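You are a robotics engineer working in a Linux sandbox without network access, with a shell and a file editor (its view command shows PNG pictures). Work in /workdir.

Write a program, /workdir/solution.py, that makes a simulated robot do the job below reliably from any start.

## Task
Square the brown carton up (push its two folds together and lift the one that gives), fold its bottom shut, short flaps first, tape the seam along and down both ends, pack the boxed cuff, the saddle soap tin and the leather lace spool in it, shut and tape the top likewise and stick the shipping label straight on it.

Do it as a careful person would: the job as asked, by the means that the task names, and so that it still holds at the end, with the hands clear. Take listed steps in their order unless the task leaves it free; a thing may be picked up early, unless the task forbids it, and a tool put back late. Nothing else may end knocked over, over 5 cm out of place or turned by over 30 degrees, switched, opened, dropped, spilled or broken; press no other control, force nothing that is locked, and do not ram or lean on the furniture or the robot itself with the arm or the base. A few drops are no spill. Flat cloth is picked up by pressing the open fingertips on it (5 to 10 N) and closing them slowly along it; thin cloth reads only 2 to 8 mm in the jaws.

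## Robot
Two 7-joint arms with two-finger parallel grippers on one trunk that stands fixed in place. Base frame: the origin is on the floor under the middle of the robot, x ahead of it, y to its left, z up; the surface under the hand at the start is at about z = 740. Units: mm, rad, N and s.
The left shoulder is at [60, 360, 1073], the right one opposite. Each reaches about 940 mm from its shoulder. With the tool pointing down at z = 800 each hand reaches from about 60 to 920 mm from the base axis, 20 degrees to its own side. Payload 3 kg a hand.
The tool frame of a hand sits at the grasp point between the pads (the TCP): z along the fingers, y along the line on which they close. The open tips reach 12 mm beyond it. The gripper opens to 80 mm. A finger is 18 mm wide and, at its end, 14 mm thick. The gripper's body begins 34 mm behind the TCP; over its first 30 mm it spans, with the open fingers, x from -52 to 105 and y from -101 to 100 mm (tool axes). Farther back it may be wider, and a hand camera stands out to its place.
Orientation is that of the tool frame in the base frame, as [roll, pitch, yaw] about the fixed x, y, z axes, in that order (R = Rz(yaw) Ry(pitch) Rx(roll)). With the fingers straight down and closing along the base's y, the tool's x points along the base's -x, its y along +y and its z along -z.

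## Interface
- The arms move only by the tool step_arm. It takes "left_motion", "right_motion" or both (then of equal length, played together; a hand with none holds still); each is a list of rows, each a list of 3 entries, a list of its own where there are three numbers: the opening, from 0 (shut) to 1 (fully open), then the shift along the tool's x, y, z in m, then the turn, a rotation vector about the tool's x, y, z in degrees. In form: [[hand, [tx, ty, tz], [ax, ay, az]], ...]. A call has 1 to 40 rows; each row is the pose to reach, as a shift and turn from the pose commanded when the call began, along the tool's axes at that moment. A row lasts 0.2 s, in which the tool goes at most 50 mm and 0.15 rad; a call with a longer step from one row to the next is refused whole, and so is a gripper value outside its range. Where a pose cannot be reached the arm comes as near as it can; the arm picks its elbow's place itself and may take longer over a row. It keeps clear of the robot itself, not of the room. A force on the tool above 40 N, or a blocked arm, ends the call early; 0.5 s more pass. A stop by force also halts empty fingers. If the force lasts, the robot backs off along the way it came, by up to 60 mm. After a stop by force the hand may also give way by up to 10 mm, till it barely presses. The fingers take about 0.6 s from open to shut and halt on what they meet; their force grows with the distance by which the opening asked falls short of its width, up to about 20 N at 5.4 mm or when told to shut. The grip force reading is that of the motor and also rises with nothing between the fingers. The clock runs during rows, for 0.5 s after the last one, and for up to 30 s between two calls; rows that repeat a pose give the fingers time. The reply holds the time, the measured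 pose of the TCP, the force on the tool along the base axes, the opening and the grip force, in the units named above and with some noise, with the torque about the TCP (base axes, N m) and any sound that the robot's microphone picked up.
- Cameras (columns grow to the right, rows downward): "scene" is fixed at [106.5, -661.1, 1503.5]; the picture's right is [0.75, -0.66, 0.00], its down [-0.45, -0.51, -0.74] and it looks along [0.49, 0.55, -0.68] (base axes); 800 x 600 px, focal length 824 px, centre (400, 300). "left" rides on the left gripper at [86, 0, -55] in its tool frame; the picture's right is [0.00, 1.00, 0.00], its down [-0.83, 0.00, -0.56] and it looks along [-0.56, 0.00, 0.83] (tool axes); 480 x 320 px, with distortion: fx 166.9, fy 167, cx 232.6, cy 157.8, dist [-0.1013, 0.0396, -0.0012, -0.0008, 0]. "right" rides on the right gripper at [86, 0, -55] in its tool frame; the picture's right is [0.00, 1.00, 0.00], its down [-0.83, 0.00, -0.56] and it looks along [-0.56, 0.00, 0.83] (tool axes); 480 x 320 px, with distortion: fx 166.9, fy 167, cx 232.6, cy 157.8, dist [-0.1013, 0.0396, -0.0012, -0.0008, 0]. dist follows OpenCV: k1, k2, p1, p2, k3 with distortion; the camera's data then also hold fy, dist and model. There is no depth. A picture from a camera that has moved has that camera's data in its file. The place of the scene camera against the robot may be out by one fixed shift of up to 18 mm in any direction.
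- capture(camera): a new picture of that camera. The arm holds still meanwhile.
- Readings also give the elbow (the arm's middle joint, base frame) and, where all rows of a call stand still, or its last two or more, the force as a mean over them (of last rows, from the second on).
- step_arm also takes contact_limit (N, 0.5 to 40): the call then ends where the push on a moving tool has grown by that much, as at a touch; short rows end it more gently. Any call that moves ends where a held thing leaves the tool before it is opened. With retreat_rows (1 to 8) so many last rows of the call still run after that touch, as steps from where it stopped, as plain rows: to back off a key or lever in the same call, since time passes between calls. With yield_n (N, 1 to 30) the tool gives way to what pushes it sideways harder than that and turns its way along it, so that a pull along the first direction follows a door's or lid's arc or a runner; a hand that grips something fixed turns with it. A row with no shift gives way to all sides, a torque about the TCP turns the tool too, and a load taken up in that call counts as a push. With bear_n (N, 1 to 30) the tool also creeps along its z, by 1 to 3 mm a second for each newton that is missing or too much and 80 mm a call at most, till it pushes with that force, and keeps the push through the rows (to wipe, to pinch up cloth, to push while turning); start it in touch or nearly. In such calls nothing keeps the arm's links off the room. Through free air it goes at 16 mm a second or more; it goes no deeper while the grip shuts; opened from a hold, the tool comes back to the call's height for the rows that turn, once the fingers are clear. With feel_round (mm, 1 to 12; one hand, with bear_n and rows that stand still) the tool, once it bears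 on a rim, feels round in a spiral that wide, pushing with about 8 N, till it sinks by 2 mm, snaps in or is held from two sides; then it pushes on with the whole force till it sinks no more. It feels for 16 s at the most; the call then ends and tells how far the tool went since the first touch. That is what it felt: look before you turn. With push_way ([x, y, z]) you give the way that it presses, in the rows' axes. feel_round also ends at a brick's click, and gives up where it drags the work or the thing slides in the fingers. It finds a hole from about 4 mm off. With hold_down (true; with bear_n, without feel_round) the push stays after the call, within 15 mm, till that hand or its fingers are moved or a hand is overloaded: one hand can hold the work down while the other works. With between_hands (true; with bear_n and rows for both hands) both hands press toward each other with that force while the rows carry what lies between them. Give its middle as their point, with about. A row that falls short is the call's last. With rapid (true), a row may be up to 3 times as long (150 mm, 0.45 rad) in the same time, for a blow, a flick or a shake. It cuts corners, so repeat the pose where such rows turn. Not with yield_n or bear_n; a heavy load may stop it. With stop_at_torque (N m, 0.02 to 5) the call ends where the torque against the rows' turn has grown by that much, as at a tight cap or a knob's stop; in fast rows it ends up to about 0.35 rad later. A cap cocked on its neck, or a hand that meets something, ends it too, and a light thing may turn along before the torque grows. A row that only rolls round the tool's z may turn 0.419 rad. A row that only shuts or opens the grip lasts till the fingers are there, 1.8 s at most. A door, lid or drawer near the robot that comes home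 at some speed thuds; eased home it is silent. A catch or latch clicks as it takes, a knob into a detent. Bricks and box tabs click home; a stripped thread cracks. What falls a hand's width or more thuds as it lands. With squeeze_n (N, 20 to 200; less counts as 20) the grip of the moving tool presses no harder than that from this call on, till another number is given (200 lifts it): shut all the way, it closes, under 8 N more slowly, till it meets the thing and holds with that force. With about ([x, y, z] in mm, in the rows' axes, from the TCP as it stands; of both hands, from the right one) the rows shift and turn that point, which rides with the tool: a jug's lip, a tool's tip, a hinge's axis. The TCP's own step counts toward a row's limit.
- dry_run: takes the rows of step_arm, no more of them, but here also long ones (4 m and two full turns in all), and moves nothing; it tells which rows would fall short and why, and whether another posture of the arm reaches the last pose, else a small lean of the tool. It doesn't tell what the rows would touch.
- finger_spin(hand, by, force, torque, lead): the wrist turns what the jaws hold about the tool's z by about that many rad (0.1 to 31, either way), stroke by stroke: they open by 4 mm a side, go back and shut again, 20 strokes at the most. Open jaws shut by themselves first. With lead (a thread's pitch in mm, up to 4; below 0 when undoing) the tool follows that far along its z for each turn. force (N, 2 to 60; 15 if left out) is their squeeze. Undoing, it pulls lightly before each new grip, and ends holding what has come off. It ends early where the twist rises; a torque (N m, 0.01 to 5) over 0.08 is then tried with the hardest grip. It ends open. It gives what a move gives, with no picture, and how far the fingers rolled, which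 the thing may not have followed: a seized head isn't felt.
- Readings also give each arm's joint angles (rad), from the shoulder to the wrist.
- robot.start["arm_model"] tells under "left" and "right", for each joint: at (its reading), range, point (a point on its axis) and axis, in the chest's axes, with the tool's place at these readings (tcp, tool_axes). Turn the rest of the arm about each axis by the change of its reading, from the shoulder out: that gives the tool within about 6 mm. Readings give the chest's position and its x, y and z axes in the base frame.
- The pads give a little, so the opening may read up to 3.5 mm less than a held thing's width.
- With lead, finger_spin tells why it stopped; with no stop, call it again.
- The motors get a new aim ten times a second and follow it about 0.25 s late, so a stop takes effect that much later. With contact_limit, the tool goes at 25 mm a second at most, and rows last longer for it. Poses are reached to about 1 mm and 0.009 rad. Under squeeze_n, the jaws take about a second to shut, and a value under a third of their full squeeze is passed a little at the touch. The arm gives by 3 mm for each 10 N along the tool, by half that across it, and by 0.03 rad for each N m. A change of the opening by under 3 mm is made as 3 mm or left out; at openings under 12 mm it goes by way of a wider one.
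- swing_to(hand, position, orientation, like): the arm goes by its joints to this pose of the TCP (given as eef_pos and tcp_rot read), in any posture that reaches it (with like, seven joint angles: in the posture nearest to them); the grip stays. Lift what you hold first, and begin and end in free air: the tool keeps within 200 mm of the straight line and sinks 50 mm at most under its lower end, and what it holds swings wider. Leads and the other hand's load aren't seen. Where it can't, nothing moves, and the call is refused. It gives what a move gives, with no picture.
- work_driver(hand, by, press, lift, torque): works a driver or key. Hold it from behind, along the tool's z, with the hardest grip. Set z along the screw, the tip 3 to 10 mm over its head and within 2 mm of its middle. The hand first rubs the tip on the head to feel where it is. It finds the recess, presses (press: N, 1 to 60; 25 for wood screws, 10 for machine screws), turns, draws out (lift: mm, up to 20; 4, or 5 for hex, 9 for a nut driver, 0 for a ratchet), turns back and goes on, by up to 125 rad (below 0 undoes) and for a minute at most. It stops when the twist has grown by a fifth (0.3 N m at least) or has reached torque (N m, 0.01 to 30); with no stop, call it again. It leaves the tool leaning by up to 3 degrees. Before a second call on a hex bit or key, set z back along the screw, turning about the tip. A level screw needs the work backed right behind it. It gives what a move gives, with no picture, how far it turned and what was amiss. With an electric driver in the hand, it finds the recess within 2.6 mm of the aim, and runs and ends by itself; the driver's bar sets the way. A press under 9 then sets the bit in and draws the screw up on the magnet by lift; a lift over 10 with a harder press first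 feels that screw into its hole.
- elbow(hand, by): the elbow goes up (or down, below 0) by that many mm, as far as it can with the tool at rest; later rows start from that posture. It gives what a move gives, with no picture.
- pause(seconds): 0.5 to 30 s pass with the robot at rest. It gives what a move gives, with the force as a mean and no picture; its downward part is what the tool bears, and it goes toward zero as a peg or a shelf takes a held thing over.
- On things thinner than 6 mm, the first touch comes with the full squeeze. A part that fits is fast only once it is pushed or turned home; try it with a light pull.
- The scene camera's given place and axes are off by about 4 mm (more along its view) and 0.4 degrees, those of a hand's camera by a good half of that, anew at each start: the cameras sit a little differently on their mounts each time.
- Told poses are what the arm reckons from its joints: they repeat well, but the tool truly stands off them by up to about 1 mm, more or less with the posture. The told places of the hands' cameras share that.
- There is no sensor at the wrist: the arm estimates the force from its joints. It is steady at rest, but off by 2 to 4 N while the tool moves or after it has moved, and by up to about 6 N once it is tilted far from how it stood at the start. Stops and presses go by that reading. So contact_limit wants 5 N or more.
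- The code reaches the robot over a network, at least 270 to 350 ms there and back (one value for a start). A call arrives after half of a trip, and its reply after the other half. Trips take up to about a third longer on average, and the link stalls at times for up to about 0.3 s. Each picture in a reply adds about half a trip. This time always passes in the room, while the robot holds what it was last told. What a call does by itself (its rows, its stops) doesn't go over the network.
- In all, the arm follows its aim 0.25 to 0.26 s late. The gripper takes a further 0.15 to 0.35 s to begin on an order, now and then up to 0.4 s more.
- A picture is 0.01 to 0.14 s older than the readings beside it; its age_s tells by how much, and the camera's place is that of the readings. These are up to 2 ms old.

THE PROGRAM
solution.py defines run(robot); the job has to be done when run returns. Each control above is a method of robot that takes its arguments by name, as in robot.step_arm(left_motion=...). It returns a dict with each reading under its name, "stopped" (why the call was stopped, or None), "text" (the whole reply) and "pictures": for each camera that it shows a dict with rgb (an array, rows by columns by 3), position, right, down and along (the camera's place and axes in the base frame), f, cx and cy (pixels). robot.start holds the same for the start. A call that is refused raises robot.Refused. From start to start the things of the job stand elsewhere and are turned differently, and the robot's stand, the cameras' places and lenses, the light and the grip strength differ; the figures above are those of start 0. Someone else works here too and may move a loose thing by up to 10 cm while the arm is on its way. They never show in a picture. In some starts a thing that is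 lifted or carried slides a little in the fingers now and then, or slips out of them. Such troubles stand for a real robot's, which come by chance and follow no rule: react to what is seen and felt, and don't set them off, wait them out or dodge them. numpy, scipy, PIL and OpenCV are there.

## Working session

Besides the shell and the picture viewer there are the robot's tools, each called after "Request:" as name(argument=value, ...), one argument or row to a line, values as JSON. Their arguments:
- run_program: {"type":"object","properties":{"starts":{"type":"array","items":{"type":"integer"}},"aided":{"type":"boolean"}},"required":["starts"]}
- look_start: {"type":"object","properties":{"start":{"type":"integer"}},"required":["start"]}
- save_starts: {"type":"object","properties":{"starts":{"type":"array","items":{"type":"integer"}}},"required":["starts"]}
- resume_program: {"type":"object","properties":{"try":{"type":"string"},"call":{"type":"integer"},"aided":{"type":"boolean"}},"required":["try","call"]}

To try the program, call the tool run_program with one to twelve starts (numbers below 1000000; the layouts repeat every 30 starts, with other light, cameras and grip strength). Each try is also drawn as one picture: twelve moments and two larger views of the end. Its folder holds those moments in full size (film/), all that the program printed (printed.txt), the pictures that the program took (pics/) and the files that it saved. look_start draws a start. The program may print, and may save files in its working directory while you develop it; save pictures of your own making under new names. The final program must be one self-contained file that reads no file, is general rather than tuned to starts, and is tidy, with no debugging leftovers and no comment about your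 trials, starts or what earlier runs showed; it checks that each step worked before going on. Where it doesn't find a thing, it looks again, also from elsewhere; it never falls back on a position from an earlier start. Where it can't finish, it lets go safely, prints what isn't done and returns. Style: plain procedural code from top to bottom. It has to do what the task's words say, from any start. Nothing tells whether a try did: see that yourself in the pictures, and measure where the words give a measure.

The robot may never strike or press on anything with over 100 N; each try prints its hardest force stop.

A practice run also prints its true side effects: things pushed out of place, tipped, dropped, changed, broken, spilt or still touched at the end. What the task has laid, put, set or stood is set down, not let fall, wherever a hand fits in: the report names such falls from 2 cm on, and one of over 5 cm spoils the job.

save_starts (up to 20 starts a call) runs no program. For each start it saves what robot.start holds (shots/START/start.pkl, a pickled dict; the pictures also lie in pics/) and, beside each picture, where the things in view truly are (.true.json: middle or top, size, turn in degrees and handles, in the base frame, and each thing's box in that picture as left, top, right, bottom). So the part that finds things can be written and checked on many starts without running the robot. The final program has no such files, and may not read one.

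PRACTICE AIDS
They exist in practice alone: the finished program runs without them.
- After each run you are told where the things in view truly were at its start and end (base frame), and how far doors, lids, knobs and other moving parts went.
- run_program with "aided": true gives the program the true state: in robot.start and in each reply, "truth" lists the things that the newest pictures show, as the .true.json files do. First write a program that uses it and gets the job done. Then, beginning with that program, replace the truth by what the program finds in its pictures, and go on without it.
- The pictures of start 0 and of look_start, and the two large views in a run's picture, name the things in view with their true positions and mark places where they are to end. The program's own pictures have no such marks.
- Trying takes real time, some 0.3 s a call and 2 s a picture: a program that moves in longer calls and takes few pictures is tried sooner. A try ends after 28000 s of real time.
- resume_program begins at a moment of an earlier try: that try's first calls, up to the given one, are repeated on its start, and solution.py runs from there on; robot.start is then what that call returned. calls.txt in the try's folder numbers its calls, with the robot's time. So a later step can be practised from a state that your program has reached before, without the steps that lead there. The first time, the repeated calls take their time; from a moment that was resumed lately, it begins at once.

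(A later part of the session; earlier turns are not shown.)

View /workdir/tmp/m0.png

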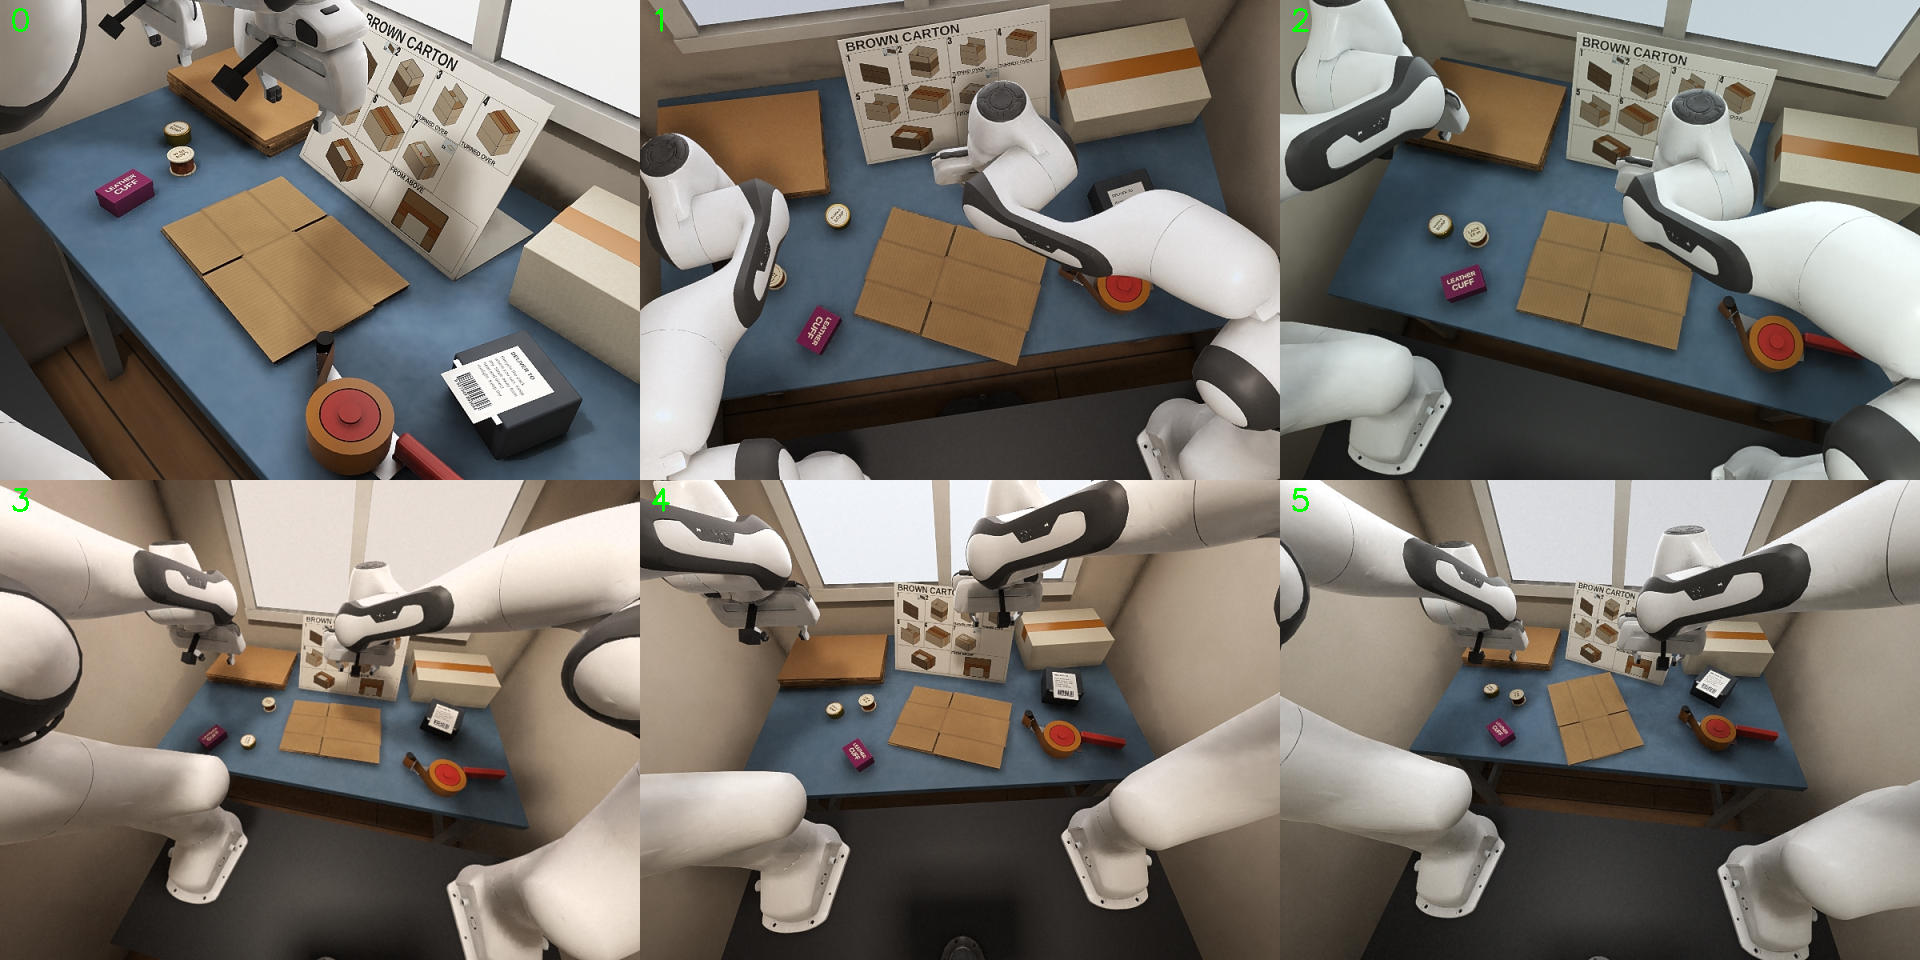

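```bash
cd /workdir && cat > tmp/layouts.py <<'E'
import json,glob,cv2,numpy as np,pickle
tiles=[]
for i in range(30):
    T={}
    for c in ['scene','left','right']:
        for t in json.load(open(f'shots/{i}/pics/000_{c}.true.json'))['things']: T[t['name']]=t
    im=np.full((300,400,3),255,np.uint8)
    P=lambda x,y:(int(200-y*0.28),int(300-(x-50)*0.28))
    def rect(c,s,yaw,col):
        a=np.radians(yaw);u=np.array([np.cos(a),np.sin(a)]);v=np.array([-u[1],u[0]])
        pts=[P(*(np.array(c[:2])+i*u*s[0]/2+j*v*s[1]/2)) for i,j in[(1,1),(1,-1),(-1,-1),(-1,1)]]
        cv2.polylines(im,[np.array(pts)],True,col,1)
    for n,t in T.items():
        if 'wall' in n or 'flap' in n or n=='brown carton': continue
        if n=='brown carton inside':
            a=np.radians(t['yaw']);u=np.array([np.cos(a),np.sin(a)]);v=np.array([-u[1],u[0]])
            c=np.array(t['top'][:2])+v*44.5+u*75
            rect(c,(360,255),t['yaw'],(0,100,200)); cv2.arrowedLine(im,P(*c),P(*(c+u*100)),(0,0,255),1)
            print(i,'carton',c.round(),t['yaw'],'gun',T.get('red tape gun',{}).get('centre'),T.get('red tape gun',{}).get('yaw'),'label',T.get('shipping label',{}).get('centre'),T.get('shipping label',{}).get('yaw'),'leaf',T.get('carton leaflet',{}).get('centre'), 'cam',json.load(open(f'shots/{i}/pics/000_scene.json'))['position'])
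            continue
        rect(t['centre'],t['size'],t['yaw'],(0,0,0) if 'gun' not in n else (0,0,255))
    for y in(360,-360): cv2.circle(im,P(60,y),4,(255,0,0),-1)
    cv2.putText(im,str(i),(5,20),0,.6,(0,128,0),2)
    cv2.rectangle(im,(0,0),(399,299),(128,128,128),1)
    tiles.append(im)
cv2.imwrite('tmp/lay.png',np.vstack([np.hstack(tiles[k*5:k*5+5]) for k in range(6)]))
names=set()
for f in glob.glob('shots/*/pics/*.true.json'):
    for t in json.load(open(f))['things']: names.add((t['name'],str(t.get('size'))))
print(names)
E
python3 tmp/layouts.py
```

```text
0 carton [561. -40.] -95.0 gun None None label [578.0, -450.0, 815.0] -109.0 leaf None cam [106.5, -661.1, 1503.5]
1 carton [432.  54.] -115.0 gun None None label [515.0, -341.0, 815.0] -81.0 leaf [835.0, 0.0, 873.0] cam [134.7, 75.8, 2124.2]
2 carton [400.  20.] -90.0 gun None None label [510.0, -365.0, 815.0] -90.0 leaf [769.0, -15.0, 873.0] cam [62.8, -46.3, 1785.8]
3 carton [503. 100.] -88.0 gun None None label [572.0, -289.0, 815.0] -110.0 leaf [794.0, 74.0, 873.0] cam [-76.5, 18.7, 1495.6]
4 carton [429.  -5.] -108.0 gun [333.0, -366.0, 769.0] 74.0 label [513.0, -381.0, 815.0] -102.0 leaf [739.0, -21.0, 873.0] cam [-80.6, -3.8, 1488.2]
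5 carton [519.  98.] 23.0 gun [466.0, -352.0, 769.0] 83.0 label [643.0, -320.0, 815.0] -124.0 leaf None cam [-78.4, 8.8, 1491.2]
6 carton [400. -80.] -90.0 gun None None label [510.0, -465.0, 815.0] -90.0 leaf [769.0, -115.0, 873.0] cam [23.3, -708.2, 1428.8]
7 carton [450.  70.] -90.0 gun [390.0, -331.0, 769.0] 90.0 label [560.0, -315.0, 815.0] -90.0 leaf [819.0, 35.0, 873.0] cam [107.4, 420.1, 2124.7]
8 carton [482. -84.] -62.0 gun None None label [572.0, -375.0, 815.0] -64.0 leaf [827.0, -89.0, 873.0] cam [-23.9, -625.5, 1485.8]
9 carton [414.  64.] -87.0 gun [387.0, -314.0, 769.0] 83.0 label [545.0, -349.0, 815.0] -94.0 leaf [712.0, 1.0, 873.0] cam [187.9, 38.7, 1823.9]
10 carton [ 505. -147.] -108.0 gun None None label [606.0, -406.0, 815.0] -94.0 leaf [814.0, -89.0, 873.0] cam [187.5, 127.4, 1813.8]
11 carton [428. -39.] -162.0 gun [340.0, -381.0, 769.0] 90.0 label [510.0, -365.0, 815.0] -90.0 leaf [769.0, -15.0, 873.0] cam [32.4, -20.5, 2075.7]
12 carton [372. 127.] -97.0 gun None None label [455.0, -283.0, 815.0] -88.0 leaf [760.0, 79.0, 873.0] cam [-78.3, 8.6, 1491.3]
13 carton [407. -47.] -92.0 gun None None label [591.0, -433.0, 815.0] -124.0 leaf [792.0, -54.0, 873.0] cam [-79.2, 1.4, 1489.8]
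14 carton [423.  -6.] -59.0 gun [347.0, -381.0, 769.0] 93.0 label [512.0, -330.0, 815.0] -68.0 leaf [757.0, -13.0, 873.0] cam [141.2, 191.1, 1741.5]
15 carton [478.  18.] -90.0 gun None None label [524.0, -328.0, 815.0] -100.0 leaf None cam [252.8, -546.7, 1569.9]
16 carton [435.  29.] -111.0 gun None None label [510.0, -365.0, 815.0] -90.0 leaf [769.0, -15.0, 873.0] cam [115.1, 269.6, 1762.2]
17 carton [460. 117.] -69.0 gun [299.0, -264.0, 769.0] 91.0 label [499.0, -350.0, 815.0] -59.0 leaf [740.0, 31.0, 873.0] cam [-78.0, 7.4, 1491.6]
18 carton [511. -60.] -75.0 gun None None label [536.0, -466.0, 815.0] -100.0 leaf [816.0, -84.0, 873.0] cam [-80.8, -12.3, 1488.9]
19 carton [456. -17.] -90.0 gun [342.0, -359.0, 769.0] 88.0 label [499.0, -390.0, 815.0] -71.0 leaf [715.0, -77.0, 873.0] cam [168.2, 44.6, 1812.5]
20 carton [420.  64.] -91.0 gun None None label [547.0, -240.0, 815.0] -86.0 leaf [791.0, 25.0, 873.0] cam [32.3, 147.4, 1743.1]
21 carton [491.  92.] -136.0 gun [456.0, -368.0, 769.0] 71.0 label [637.0, -308.0, 815.0] -75.0 leaf None cam [243.7, 19.6, 1806.6]
22 carton [400.  20.] -90.0 gun None None label [510.0, -365.0, 815.0] -90.0 leaf [769.0, -15.0, 873.0] cam [91.2, 180.4, 1754.0]
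23 carton [448.  63.] -85.0 gun None None label [572.0, -224.0, 815.0] -108.0 leaf [809.0, 51.0, 873.0] cam [-8.5, 609.6, 1439.5]
24 carton [373.  76.] -94.0 gun None None label [510.0, -365.0, 815.0] -90.0 leaf [769.0, -15.0, 873.0] cam [71.0, 281.0, 1785.2]
25 carton [400. -30.] -90.0 gun None None label [510.0, -415.0, 815.0] -90.0 leaf [769.0, -65.0, 873.0] cam [100.1, 17.4, 1787.6]
26 carton [500.  20.] -90.0 gun [440.0, -381.0, 769.0] 90.0 label [610.0, -365.0, 815.0] -90.0 leaf None cam [-73.1, 6.2, 1497.8]
27 carton [400. -30.] -90.0 gun None None label [510.0, -415.0, 815.0] -90.0 leaf [769.0, -65.0, 873.0] cam [-79.4, -2.8, 1489.5]
28 carton [450. -30.] -90.0 gun None None label [560.0, -415.0, 815.0] -90.0 leaf [819.0, -65.0, 873.0] cam [246.4, 143.7, 1805.4]
29 carton [448.  12.] -113.0 gun None None label [515.0, -401.0, 815.0] -86.0 leaf [759.0, -17.0, 873.0] cam [-78.5, -0.7, 1490.5]
{('brown carton front bottom flap', 'None'), ('boxed cuff', '[85.0, 55.0, 36.0]'), ('brown carton front top flap', 'None'), ('shipping label', '[76.0, 114.0, 0.0]'), ('brown carton back top flap', 'None'), ('label feeder', '[120.0, 118.0, 75.0]'), ('brown carton right wall', 'None'), ('brown carton right bottom flap', 'None'), ('brown carton right top flap', 'None'), ('saddle soap tin', '[54.0, 54.0, 27.0]'), ('brown carton left top flap', 'None'), ('brown carton', '[210.0, 101.0, 4.0]'), ('taped parcel', '[300.0, 200.0, 120.0]'), ('brown carton back bottom flap', 'None'), ('carton leaflet', '[420.0, 193.0, 265.0]'), ('brown carton left bottom flap', 'None'), ('card bundle', '[365.0, 248.0, 42.0]'), ('red tape gun', '[307.0, 125.0, 58.0]'), ('brown carton inside', '[198.0, 138.0]'), ('leather lace spool', '[50.0, 50.0, 36.0]'), ('brown carton back wall', 'None'), ('brown carton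 left wall', 'None')}
```

View /workdir/tmp/lay.png

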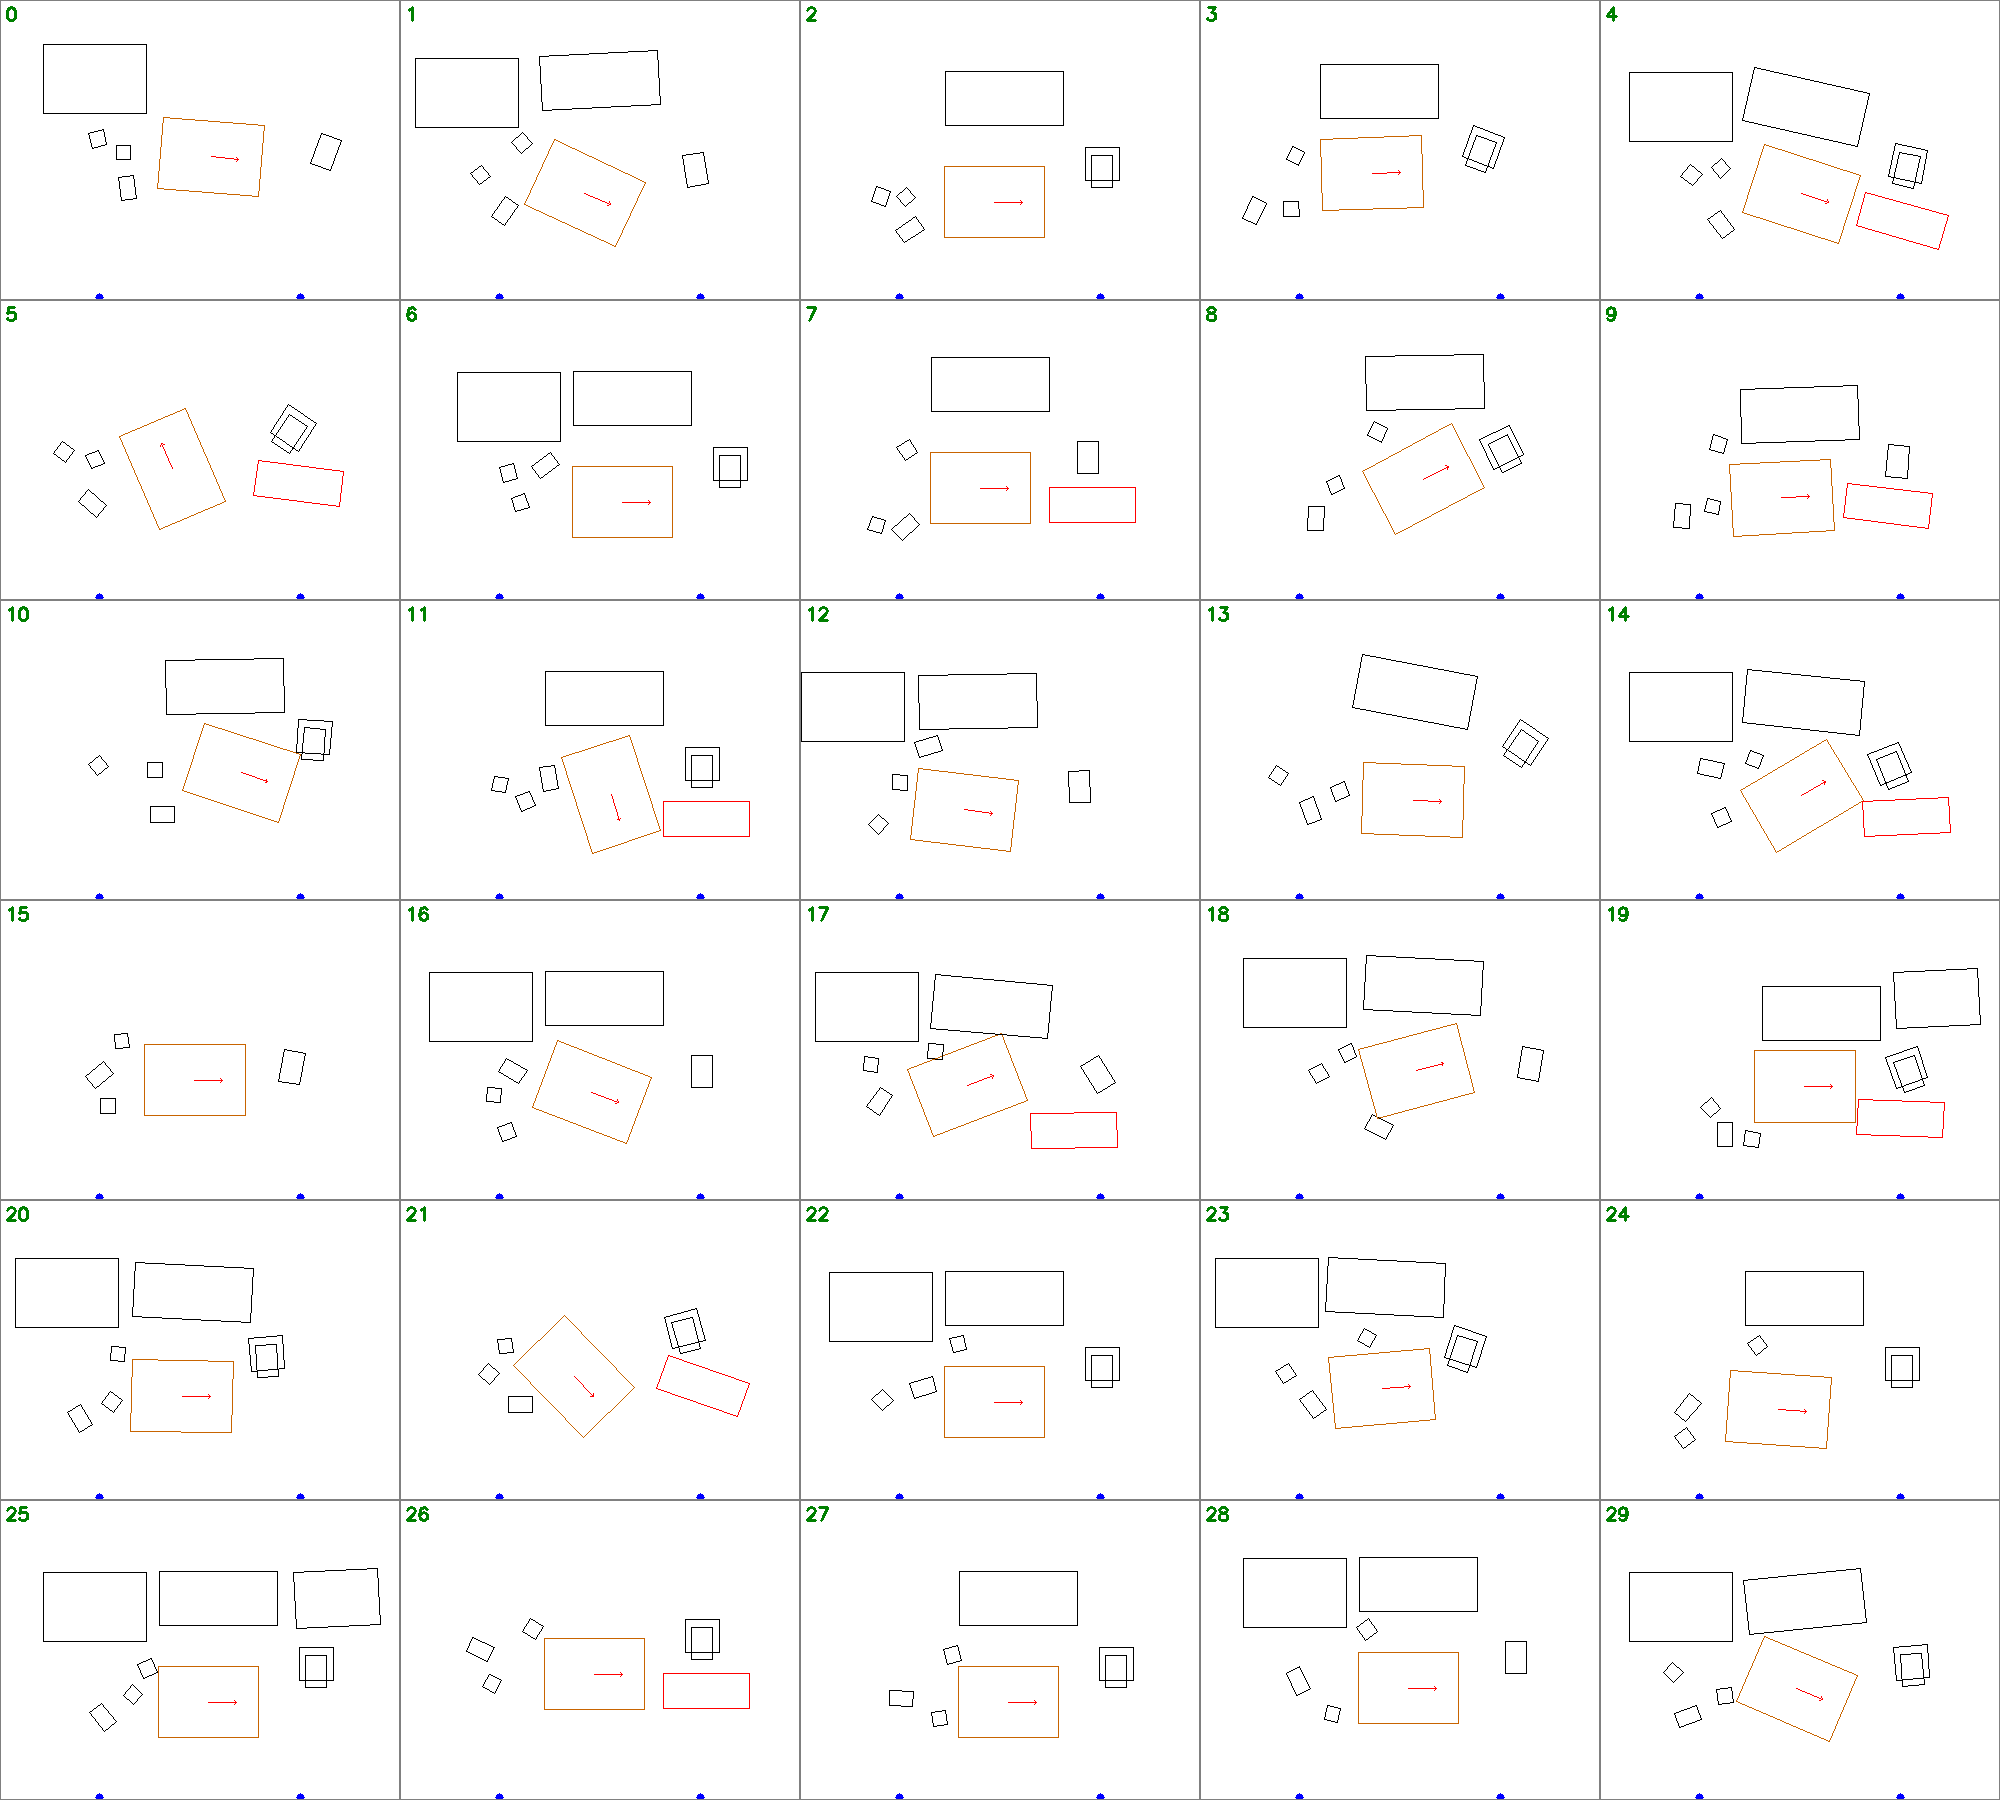

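```bash
cd /workdir && python3 -c "
import cv2, numpy as np
a=cv2.imread('shots/6/pics/000_scene.png');b=cv2.imread('shots/23/pics/000_scene.png');c=cv2.imread('shots/15/pics/000_scene.png');d=cv2.imread('shots/8/pics/000_scene.png')
cv2.imwrite('tmp/a.png',np.vstack([np.hstack([a,b]),np.hstack([c,d])]))
"
```

```text
(no output)
```

View /workdir/tmp/a.png

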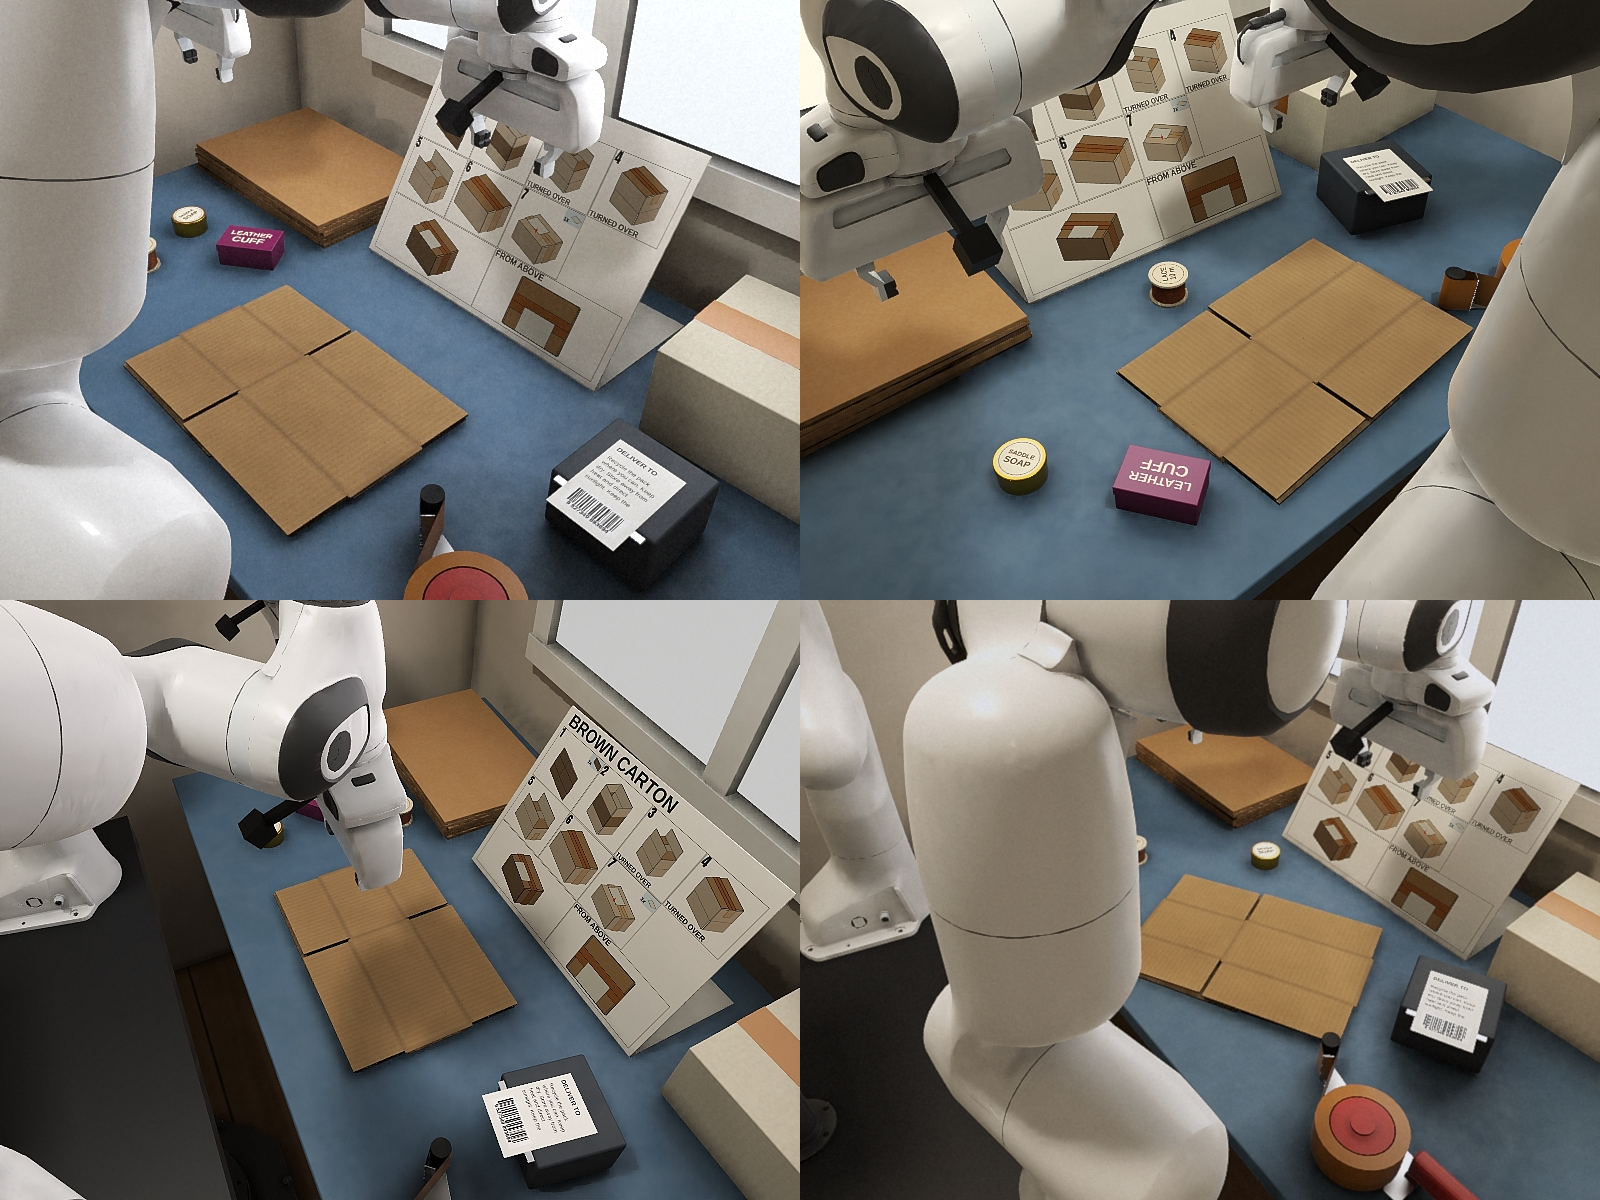

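```bash
cd /workdir && cat > lib.py <<'E'
import numpy as np, cv2, json, pickle
from scipy.spatial.transform import Rotation as Rot
R_=None; S={}; CMD={}; 
X,Y,Z=np.eye(3)
def V(*a): return np.array(a,float)
def unit(v): v=np.asarray(v,float); return v/np.linalg.norm(v)
def rot(axis,deg): return Rot.from_rotvec(unit(axis)*np.radians(deg)).as_matrix()
def frame(z,y):
    z=unit(z); y=np.asarray(y,float); y=unit(y-z*(y@z)); return np.column_stack([np.cross(y,z),y,z])
def framex(z,x):
    z=unit(z); x=np.asarray(x,float); x=unit(x-z*(x@z)); return np.column_stack([x,np.cross(z,x),z])
DOWN=frame(-Z,Y)
def down(deg=0): return rot(Z,deg)@DOWN
def pos(h): return np.array(S[h+'_eef_pos'],float)
def ori(h): return Rot.from_euler('xyz',S[h+'_tcp_rot']).as_matrix()
def force(h): return np.array(S[h+'_wrist_force'],float)
def gap(h): return S[h+'_finger_gap']
def sync(h): CMD[h][0]=pos(h); CMD[h][1]=ori(h)
def init(robot,gl=None,gr=None):
    global R_
    R_=robot; S.update(robot.start)
    for h,g in (('left',gl),('right',gr)): CMD[h]=[pos(h),ori(h),g if g is not None else min(1,gap(h)/80)]
def note(r):
    S.update(r); return r
def status(tag='',hands=('left','right')):
    s=f"[{S['t']:.0f}] {tag} "
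    for h in hands:
        s+=f"{h[0].upper()} p={pos(h).round(1).tolist()} e={(pos(h)-CMD[h][0]).round(1).tolist()} a={np.degrees(Rot.from_matrix(ori(h)@CMD[h][1].T).magnitude()):.1f} F={force(h).round(1).tolist()} g={gap(h)} "
    if S.get('stopped'): s+=' STOP:'+str(S['stopped'])
    for l in S['text'].split('\n'):
        if 'sound' in l.lower() or 'heard' in l.lower(): s+=' |'+l
    print(s)
def fill(h,ways):
    out=[]; p,R,g=CMD[h]
    for w in ways:
        w=tuple(w) if isinstance(w,(tuple,list)) else (w,)
        w=w+(None,)*(3-len(w))
        p=p if w[0] is None else np.asarray(w[0],float); R=R if w[1] is None else w[1]; g=g if w[2] is None else w[2]
        out.append((p,R,g))
    return out
def move(left=None,right=None,v=45,w=0.14,hold=0,tag=None,**opt):
    ways={h:fill(h,x) for h,x in(('left',left),('right',right)) if x is not None}
    n=max(len(x) for x in ways.values())
    for h in ways: ways[h]+= [ways[h][-1]]*(n-len(ways[h]))
    path={h:[] for h in ways}; last={h:tuple(CMD[h]) for h in ways}
    for i in range(n):
        k=1
        for h in ways:
            k=max(k,int(np.ceil(np.linalg.norm(ways[h][i][0]-last[h][0])/v-1e-6)),int(np.ceil(Rot.from_matrix(last[h][1].T@ways[h][i][1]).magnitude()/w-1e-6)))
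        for h in ways:
            p0,R0,g0=last[h]; p1,R1,g1=ways[h][i]; rv=Rot.from_matrix(R0.T@R1).as_rotvec()
            for j in range(1,k+1): path[h].append((p0+(p1-p0)*j/k,R0@Rot.from_rotvec(rv*j/k).as_matrix(),g1))
            last[h]=ways[h][i]
    for h in ways: path[h]+=[path[h][-1]]*hold
    N=len(next(iter(path.values())))
    for a in range(0,N,40):
        args={}
        for h in ways:
            p0,R0,_=CMD[h]
            args[h+'_motion']=[[float(g),(R0.T@(p-p0)/1000).tolist(),Rot.from_matrix(R0.T@R).as_rotvec(degrees=True).tolist()] for p,R,g in path[h][a:a+40]]
        r=note(R_.step_arm(**args,**opt))
        for h in ways: CMD[h]=list(path[h][a:a+40][-1])
        if r['stopped'] or 'bear_n' in opt or 'yield_n' in opt:
            for h in ways: sync(h)
        if r['stopped']: break
    if tag is not None or r['stopped']: status(tag or '',tuple(ways))
    return r
def go(h,*ways,**opt): return move(**{h:list(ways)},**opt)
def grip(h,g,hold=4,**opt): return go(h,(None,None,g),hold=hold,**opt)
def swing(h,p,R,like=None):
    kw={} if like is None else {'like':[float(x) for x in like]}
    r=note(R_.swing_to(hand=h,position=[float(x) for x in p],orientation=Rot.from_matrix(R).as_euler('xyz').tolist(),**kw)); sync(h); return r
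def cap(c,name=None):
    r=R_.capture(camera=c); note(r); pic=r['pictures'][c]
    if name:
        cv2.imwrite(f'v_{name}.png',np.asarray(pic['rgb'])[:,:,::-1])
        json.dump({k:(np.asarray(v).tolist()) for k,v in pic.items() if k!='rgb'},open(f'v_{name}.json','w'))
    return pic
def truth():
    return {t['name']:t for t in S.get('truth',[])}
CAMP=V(86,0,-55); CAMR=np.column_stack([V(0,1,0),unit([-.83,0,-.56]),unit([-.56,0,.83])])
def campose(eye,target,right):
    z=unit(np.asarray(target,float)-eye); x=np.asarray(right,float); x=unit(x-z*(x@z))
    Rc=np.column_stack([x,np.cross(z,x),z]); R=Rot.from_matrix(Rc@CAMR.T).as_matrix()
    return np.asarray(eye,float)-R@CAMP,R
E
cat > solution.py <<'E'
import sys; sys.path.insert(0,'/workdir')
from lib import *
def run(robot):
    init(robot)
    print(type(robot), [a for a in dir(robot) if not a.startswith('_')])
    print(robot.start.get('truth'))
    # start 26: gun at 440,-381 ; leaflet 869,-15
    r=go('right',campose(V(400,-300,960),V(440,-300,760),Y),tag='a'); print(r['text'], r.keys(), r['pictures'].keys())
    cap('right','gun1')
    go('right',campose(V(370,-270,900),V(440,-270,770),Y),tag='b'); cap('right','gun2')
    go('right',campose(V(370,-430,900),V(440,-430,770),Y),tag='b'); cap('right','gun3')
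    go('right',campose(V(310,-280,860),V(440,-280,770),Y),tag='b'); cap('right','gun4')
    go('right',(V(500,-300,950),down()))
    go('right',campose(V(480,-365,900),V(600,-365,800),Y),tag='b'); cap('right','feed')
    go('right',(V(500,-300,1000),down()))
    cap('scene','s')
E
```

```text
(no output)
```

Request:
run_program(
  starts=[26],
  aided=true,
)

```text
start 26: the program ran to its end; ended at 18 s after 13 calls; force stops 0; side effects: none; picture: runs/003_start26/film.png
truly, at the start (base frame, mm): brown carton middle [500.0, 95.0, 742.0], turned -90.0 degrees; boxed cuff middle [588.0, 428.0, 758.0], turned -116.0 degrees; brown carton inside top [455.0, 95.0, 818.0], turned -90.0 degrees; saddle soap tin middle [660.0, 239.0, 753.0], turned -30.0 degrees; leather lace spool middle [465.0, 386.0, 758.0], turned 152.0 degrees; shipping label middle [610.0, -365.0, 815.0], turned -90.0 degrees; brown carton back wall middle [500.0, -55.0, 751.0], turned to 178.0 degrees (shut 90.0, open 0.0); brown carton back bottom flap middle [411.0, -55.0, 751.0], turned to 0.0 degrees (shut 90.0, open 0.0); brown carton back top flap middle [589.0, -55.0, 751.0], turned to 0.0 degrees (shut 90.0, open 0.0); red tape gun middle [440.0, -381.0, 769.0], turned 90.0 degrees; brown carton front bottom flap middle [411.0, 95.0, 742.0], turned to 0.0 degrees (shut 90.0, open 0.0); brown carton front top flap middle [589.0, 95.0, 742.0], turned to 0.0 degrees (shut 90.0, open 0.0); brown carton left wall middle [500.0, 125.0, 748.0], turned to 2.0 degrees (shut 90.0, open 0.0); label feeder middle [636.0, -365.0, 777.0], turned -90.0 degrees; brown carton left bottom flap middle [415.0, 125.0, 748.0], turned to 0.0 degrees (shut 90.0, open 0.0);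 brown carton left top flap middle [585.0, 125.0, 748.0], turned to 0.0 degrees (shut 90.0, open 0.0)
truly, at the end (base frame, mm): brown carton middle [500.0, 95.0, 742.0], turned -90.0 degrees; boxed cuff middle [588.0, 428.0, 758.0], turned -116.0 degrees; brown carton inside top [455.0, 95.0, 818.0], turned -90.0 degrees; saddle soap tin middle [660.0, 239.0, 753.0], turned -30.0 degrees; leather lace spool middle [465.0, 386.0, 758.0], turned 152.0 degrees; shipping label middle [610.0, -365.0, 815.0], turned -90.0 degrees; red tape gun middle [440.0, -381.0, 769.0], turned 90.0 degrees; label feeder middle [636.0, -365.0, 777.0], turned -90.0 degrees; brown carton right wall middle [500.0, -85.0, 744.0], turned to 2.0 degrees (shut 90.0, open 0.0); brown carton right bottom flap middle [415.0, -85.0, 744.0], turned to -0.0 degrees (shut 90.0, open 0.0); brown carton back wall middle [500.0, -55.0, 751.0], turned to 178.0 degrees (shut 90.0, open 0.0); brown carton left wall middle [500.0, 125.0, 748.0], turned to 2.0 degrees (shut 90.0, open 0.0); brown carton left bottom flap middle [415.0, 125.0, 748.0], turned to 0.0 degrees (shut 90.0, open 0.0); brown carton back bottom flap middle [411.0, -55.0, 751.0], turned to 0.0 degrees (shut 90.0, open 0.0); brown carton back top flap middle [589.0, -55.0, 751.0], turned to 0.0 degrees (shut 90.0, open 0.0); brown carton left top flap middle [585.0, 125.0, 748.0], turned to 0.0 degrees (shut 90.0, open 0.0)
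truly, parts that move: brown carton back wall turns from 90 (shut) to 0 (open) degrees: 178 at the start, 178 to 178 on the way, 178 at the end; brown carton back bottom flap turns from 90 (shut) to 0 (open) degrees: 0 at the start, 0 to 0 on the way, 0 at the end; brown carton back top flap turns from 90 (shut) to 0 (open) degrees: 0 at the start, 0 to 0 on the way, 0 at the end; brown carton front bottom flap turns from 90 (shut) to 0 (open) degrees: 0 at the start, 0 to 0 on the way, 0 at the end; brown carton front top flap turns from 90 (shut) to 0 (open) degrees: 0 at the start, 0 to 0 on the way, 0 at the end; brown carton left wall turns from 90 (shut) to 0 (open) degrees: 2 at the start, 2 to 2 on the way, 2 at the end; brown carton left bottom flap turns from 90 (shut) to 0 (open) degrees: 0 at the start, 0 to 0 on the way, 0 at the end; brown carton left top flap turns from 90 (shut) to 0 (open) degrees: 0 at the start, 0 to 0 on the way, 0 at the end
pen': [90.0, 0.0]}, {'name': 'brown carton left wall', 'centre': [500.0, 125.0, 748.0], 'moves': 'turns', 'axis': [-1.0, 0.0, 0.0], 'pivot': [500.0, 50.0, 749.0], 'now': 2.0, 'shut_open': [90.0, 0.0]}, {'name': 'label feeder', 'centre': [636.0, -365.0, 777.0], 'size': [120.0, 118.0, 75.0], 'yaw': -90.0, 'tilt': 0, 'foot_top_z': [740.0, 815.0]}, {'name': 'brown carton left bottom flap', 'centre': [415.0, 125.0, 748.0], 'handles': [[385.0, 101.0, 749.0]], 'moves': 'turns', 'axis': [0.0, -1.0, 0.03], 'pivot': [453.0, 125.0, 748.0], 'now': 0.0, 'shut_open': [90.0, 0.0]}, {'name': 'brown carton left top flap', 'centre': [585.0, 125.0, 748.0], 'handles': [[615.0, 125.0, 748.0]], 'moves': 'turns', 'axis': [0.0, 1.0, -0.03], 'pivot': [547.0, 125.0, 748.0], 'now': 0.0, 'shut_open': [90.0, 0.0]}]
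[2] a R p=[458.1, -300.6, 876.4] e=[-0.0, -0.6, 0.3] a=0.2 F=[-0.7, 2.0, -0.3] g=80.0 
t: 1.8
left_eef_pos: [463.6, 374.9, 1003.3]
left_tcp_rot: [-3.141, 0.0, -3.142]
left_wrist_force: [-0.7, 2.2, 0.5]
left_torque: [-0.1, -0.06, -0.1]
left_finger_gap: 80.0
left_finger_force: 0.1
left_joint angles: [-0.068, -0.344, 0.033, 2.625, 0.014, 0.86, -0.047]
left_elbow: [30.9, 355.1, 1397.9]
right_eef_pos: [458.1, -300.6, 876.4]
right_tcp_rot: [3.138, -0.394, -3.142]
right_wrist_force: [-0.7, 2.0, -0.3]
right_torque: [-0.29, 0.12, -0.09]
right_finger_gap: 80.0
right_finger_force: 0.0
right_joint angles: [0.173, 0.122, -0.044, 2.436, 0.07, 0.976, 0.079]
right_elbow: [179.0, -342.9, 1377.0]
right joints allow a turn about the tool's z of: [1.92, -3.665]
chest position: [-0.4, 0.3, 1072.9]
chest axes: [[1.0, 0.0, 0.0002], [0.0, 1.0, -0.0002], [-0.0002, 0.0002, 1.0]]
head pan, tilt: [0.07, 0.846] dict_keys(['stopped', 'text', 't', 'left_eef_pos', 'left_tcp_rot', 'left_wrist_force', 'left_torque', 'left_finger_gap', 'left_finger_force', 'left_joint angles', 'left_elbow', 'right_eef_pos', 'right_tcp_rot', 'right_wrist_force', 'right_torque', 'right_finger_gap', 'right_finger_force', 'right_joint angles', 'right_elbow', "right joints allow a turn about the tool's z of", 'chest position', 'chest axes', 'head pan, tilt', 'truth', 'pictures']) dict_keys([])
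[4] b R p=[450.3, -269.6, 837.1] e=[0.2, 0.4, 0.4] a=0.3 F=[-0.9, 2.3, 1.8] g=80.0 
[6] b R p=[449.8, -430.2, 837.3] e=[-0.3, -0.2, 0.6] a=0.1 F=[-0.1, 2.7, -0.3] g=80.0 
[10] b R p=[411.3, -280.5, 840.2] e=[1.2, -0.5, 0.2] a=0.4 F=[0.5, 2.0, -0.3] g=80.0 
[14] b R p=[578.1, -365.0, 871.6] e=[0.2, 0.0, 0.4] a=0.5 F=[-0.1, 3.1, 1.0] g=80.0
```

```bash
cd /workdir && ls runs/003_start26 runs/003_start26/* | head -60; head -c 600 runs/003_start26/printed.txt; cat > mont.py <<'E'
import sys,cv2,numpy as np,glob
# mont.py cols scale files...
cols=int(sys.argv[1]); sc=float(sys.argv[2]); fs=sys.argv[3:]
ims=[]
for f in fs:
    crop=None
    if ':' in f: f,c=f.split(':'); crop=[int(x) for x in c.split(',')]
    im=cv2.imread(f)
    if crop: im=im[crop[1]:crop[3],crop[0]:crop[2]]
    if ims: s=min(W/im.shape[1],H/im.shape[0])
    else: s=sc; W=int(im.shape[1]*s); H=int(im.shape[0]*s)
    im=cv2.resize(im,(min(W,int(im.shape[1]*s)),min(H,int(im.shape[0]*s))),interpolation=cv2.INTER_CUBIC if s>1 else cv2.INTER_AREA)
    t=np.zeros((H,W,3),np.uint8); t[:im.shape[0],:im.shape[1]]=im
    cv2.putText(t,f.split('/')[-1][:-4],(4,14),0,.5,(0,255,0),1); ims.append(t)
while len(ims)%cols: ims.append(np.zeros_like(ims[0]))
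cv2.imwrite('/workdir/tmp/a.png',np.vstack([np.hstack(ims[i:i+cols]) for i in range(0,len(ims),cols)]))
E
D=runs/003_start26; python3 mont.py 2 1.8 $(find $D -name 'v_gun*.png' | sort)
```

```text
runs/003_start26/calls.txt
runs/003_start26/film.png
runs/003_start26/printed.txt
runs/003_start26/solution.py
runs/003_start26/v_feed.json
runs/003_start26/v_feed.png
runs/003_start26/v_gun1.json
runs/003_start26/v_gun1.png
runs/003_start26/v_gun2.json
runs/003_start26/v_gun2.png
runs/003_start26/v_gun3.json
runs/003_start26/v_gun3.png
runs/003_start26/v_gun4.json
runs/003_start26/v_gun4.png
runs/003_start26/v_s.json
runs/003_start26/v_s.png

runs/003_start26:
calls.txt
film
film.png
pics
printed.txt
solution.py
v_feed.json
v_feed.png
v_gun1.json
v_gun1.png
v_gun2.json
v_gun2.png
v_gun3.json
v_gun3.png
v_gun4.json
v_gun4.png
v_s.json
v_s.png

runs/003_start26/film:
00_0s.png
01_0s.png
02_6s.png
03_6s.png
04_6s.png
05_13s.png
06_13s.png
07_17s.png
08_17s.png
09_17s.png
10_18s.png
11_18s.png

runs/003_start26/pics:
000_left.json
000_left.png
000_right.json
000_right.png
000_scene.json
000_scene.png
002_right.json
002_right.png
<class '__main__.Robot'> ['Refused', 'start']
[{'name': 'brown carton', 'centre': [500.0, 95.0, 742.0], 'size': [210.0, 101.0, 4.0], 'yaw': -90.0, 'tilt': 0, 'foot_top_z': [740.0, 743.0]}, {'name': 'boxed cuff', 'centre': [588.0, 428.0, 758.0], 'size': [85.0, 55.0, 36.0], 'yaw': -116.0, 'tilt': 0, 'foot_top_z': [740.0, 776.0]}, {'name': 'brown carton inside', 'top': [455.0, 95.0, 818.0], 'size': [198.0, 138.0], 'yaw': -90.0}, {'name': 'saddle soap tin', 'centre': [660.0, 239.0, 753.0], 'size': [54.0, 54.0, 27.0], 'yaw': -30.0, 'tilt': 0, 'foot_top_z': [740.0, 767.0]}, {'name': 'leather lace sp
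```

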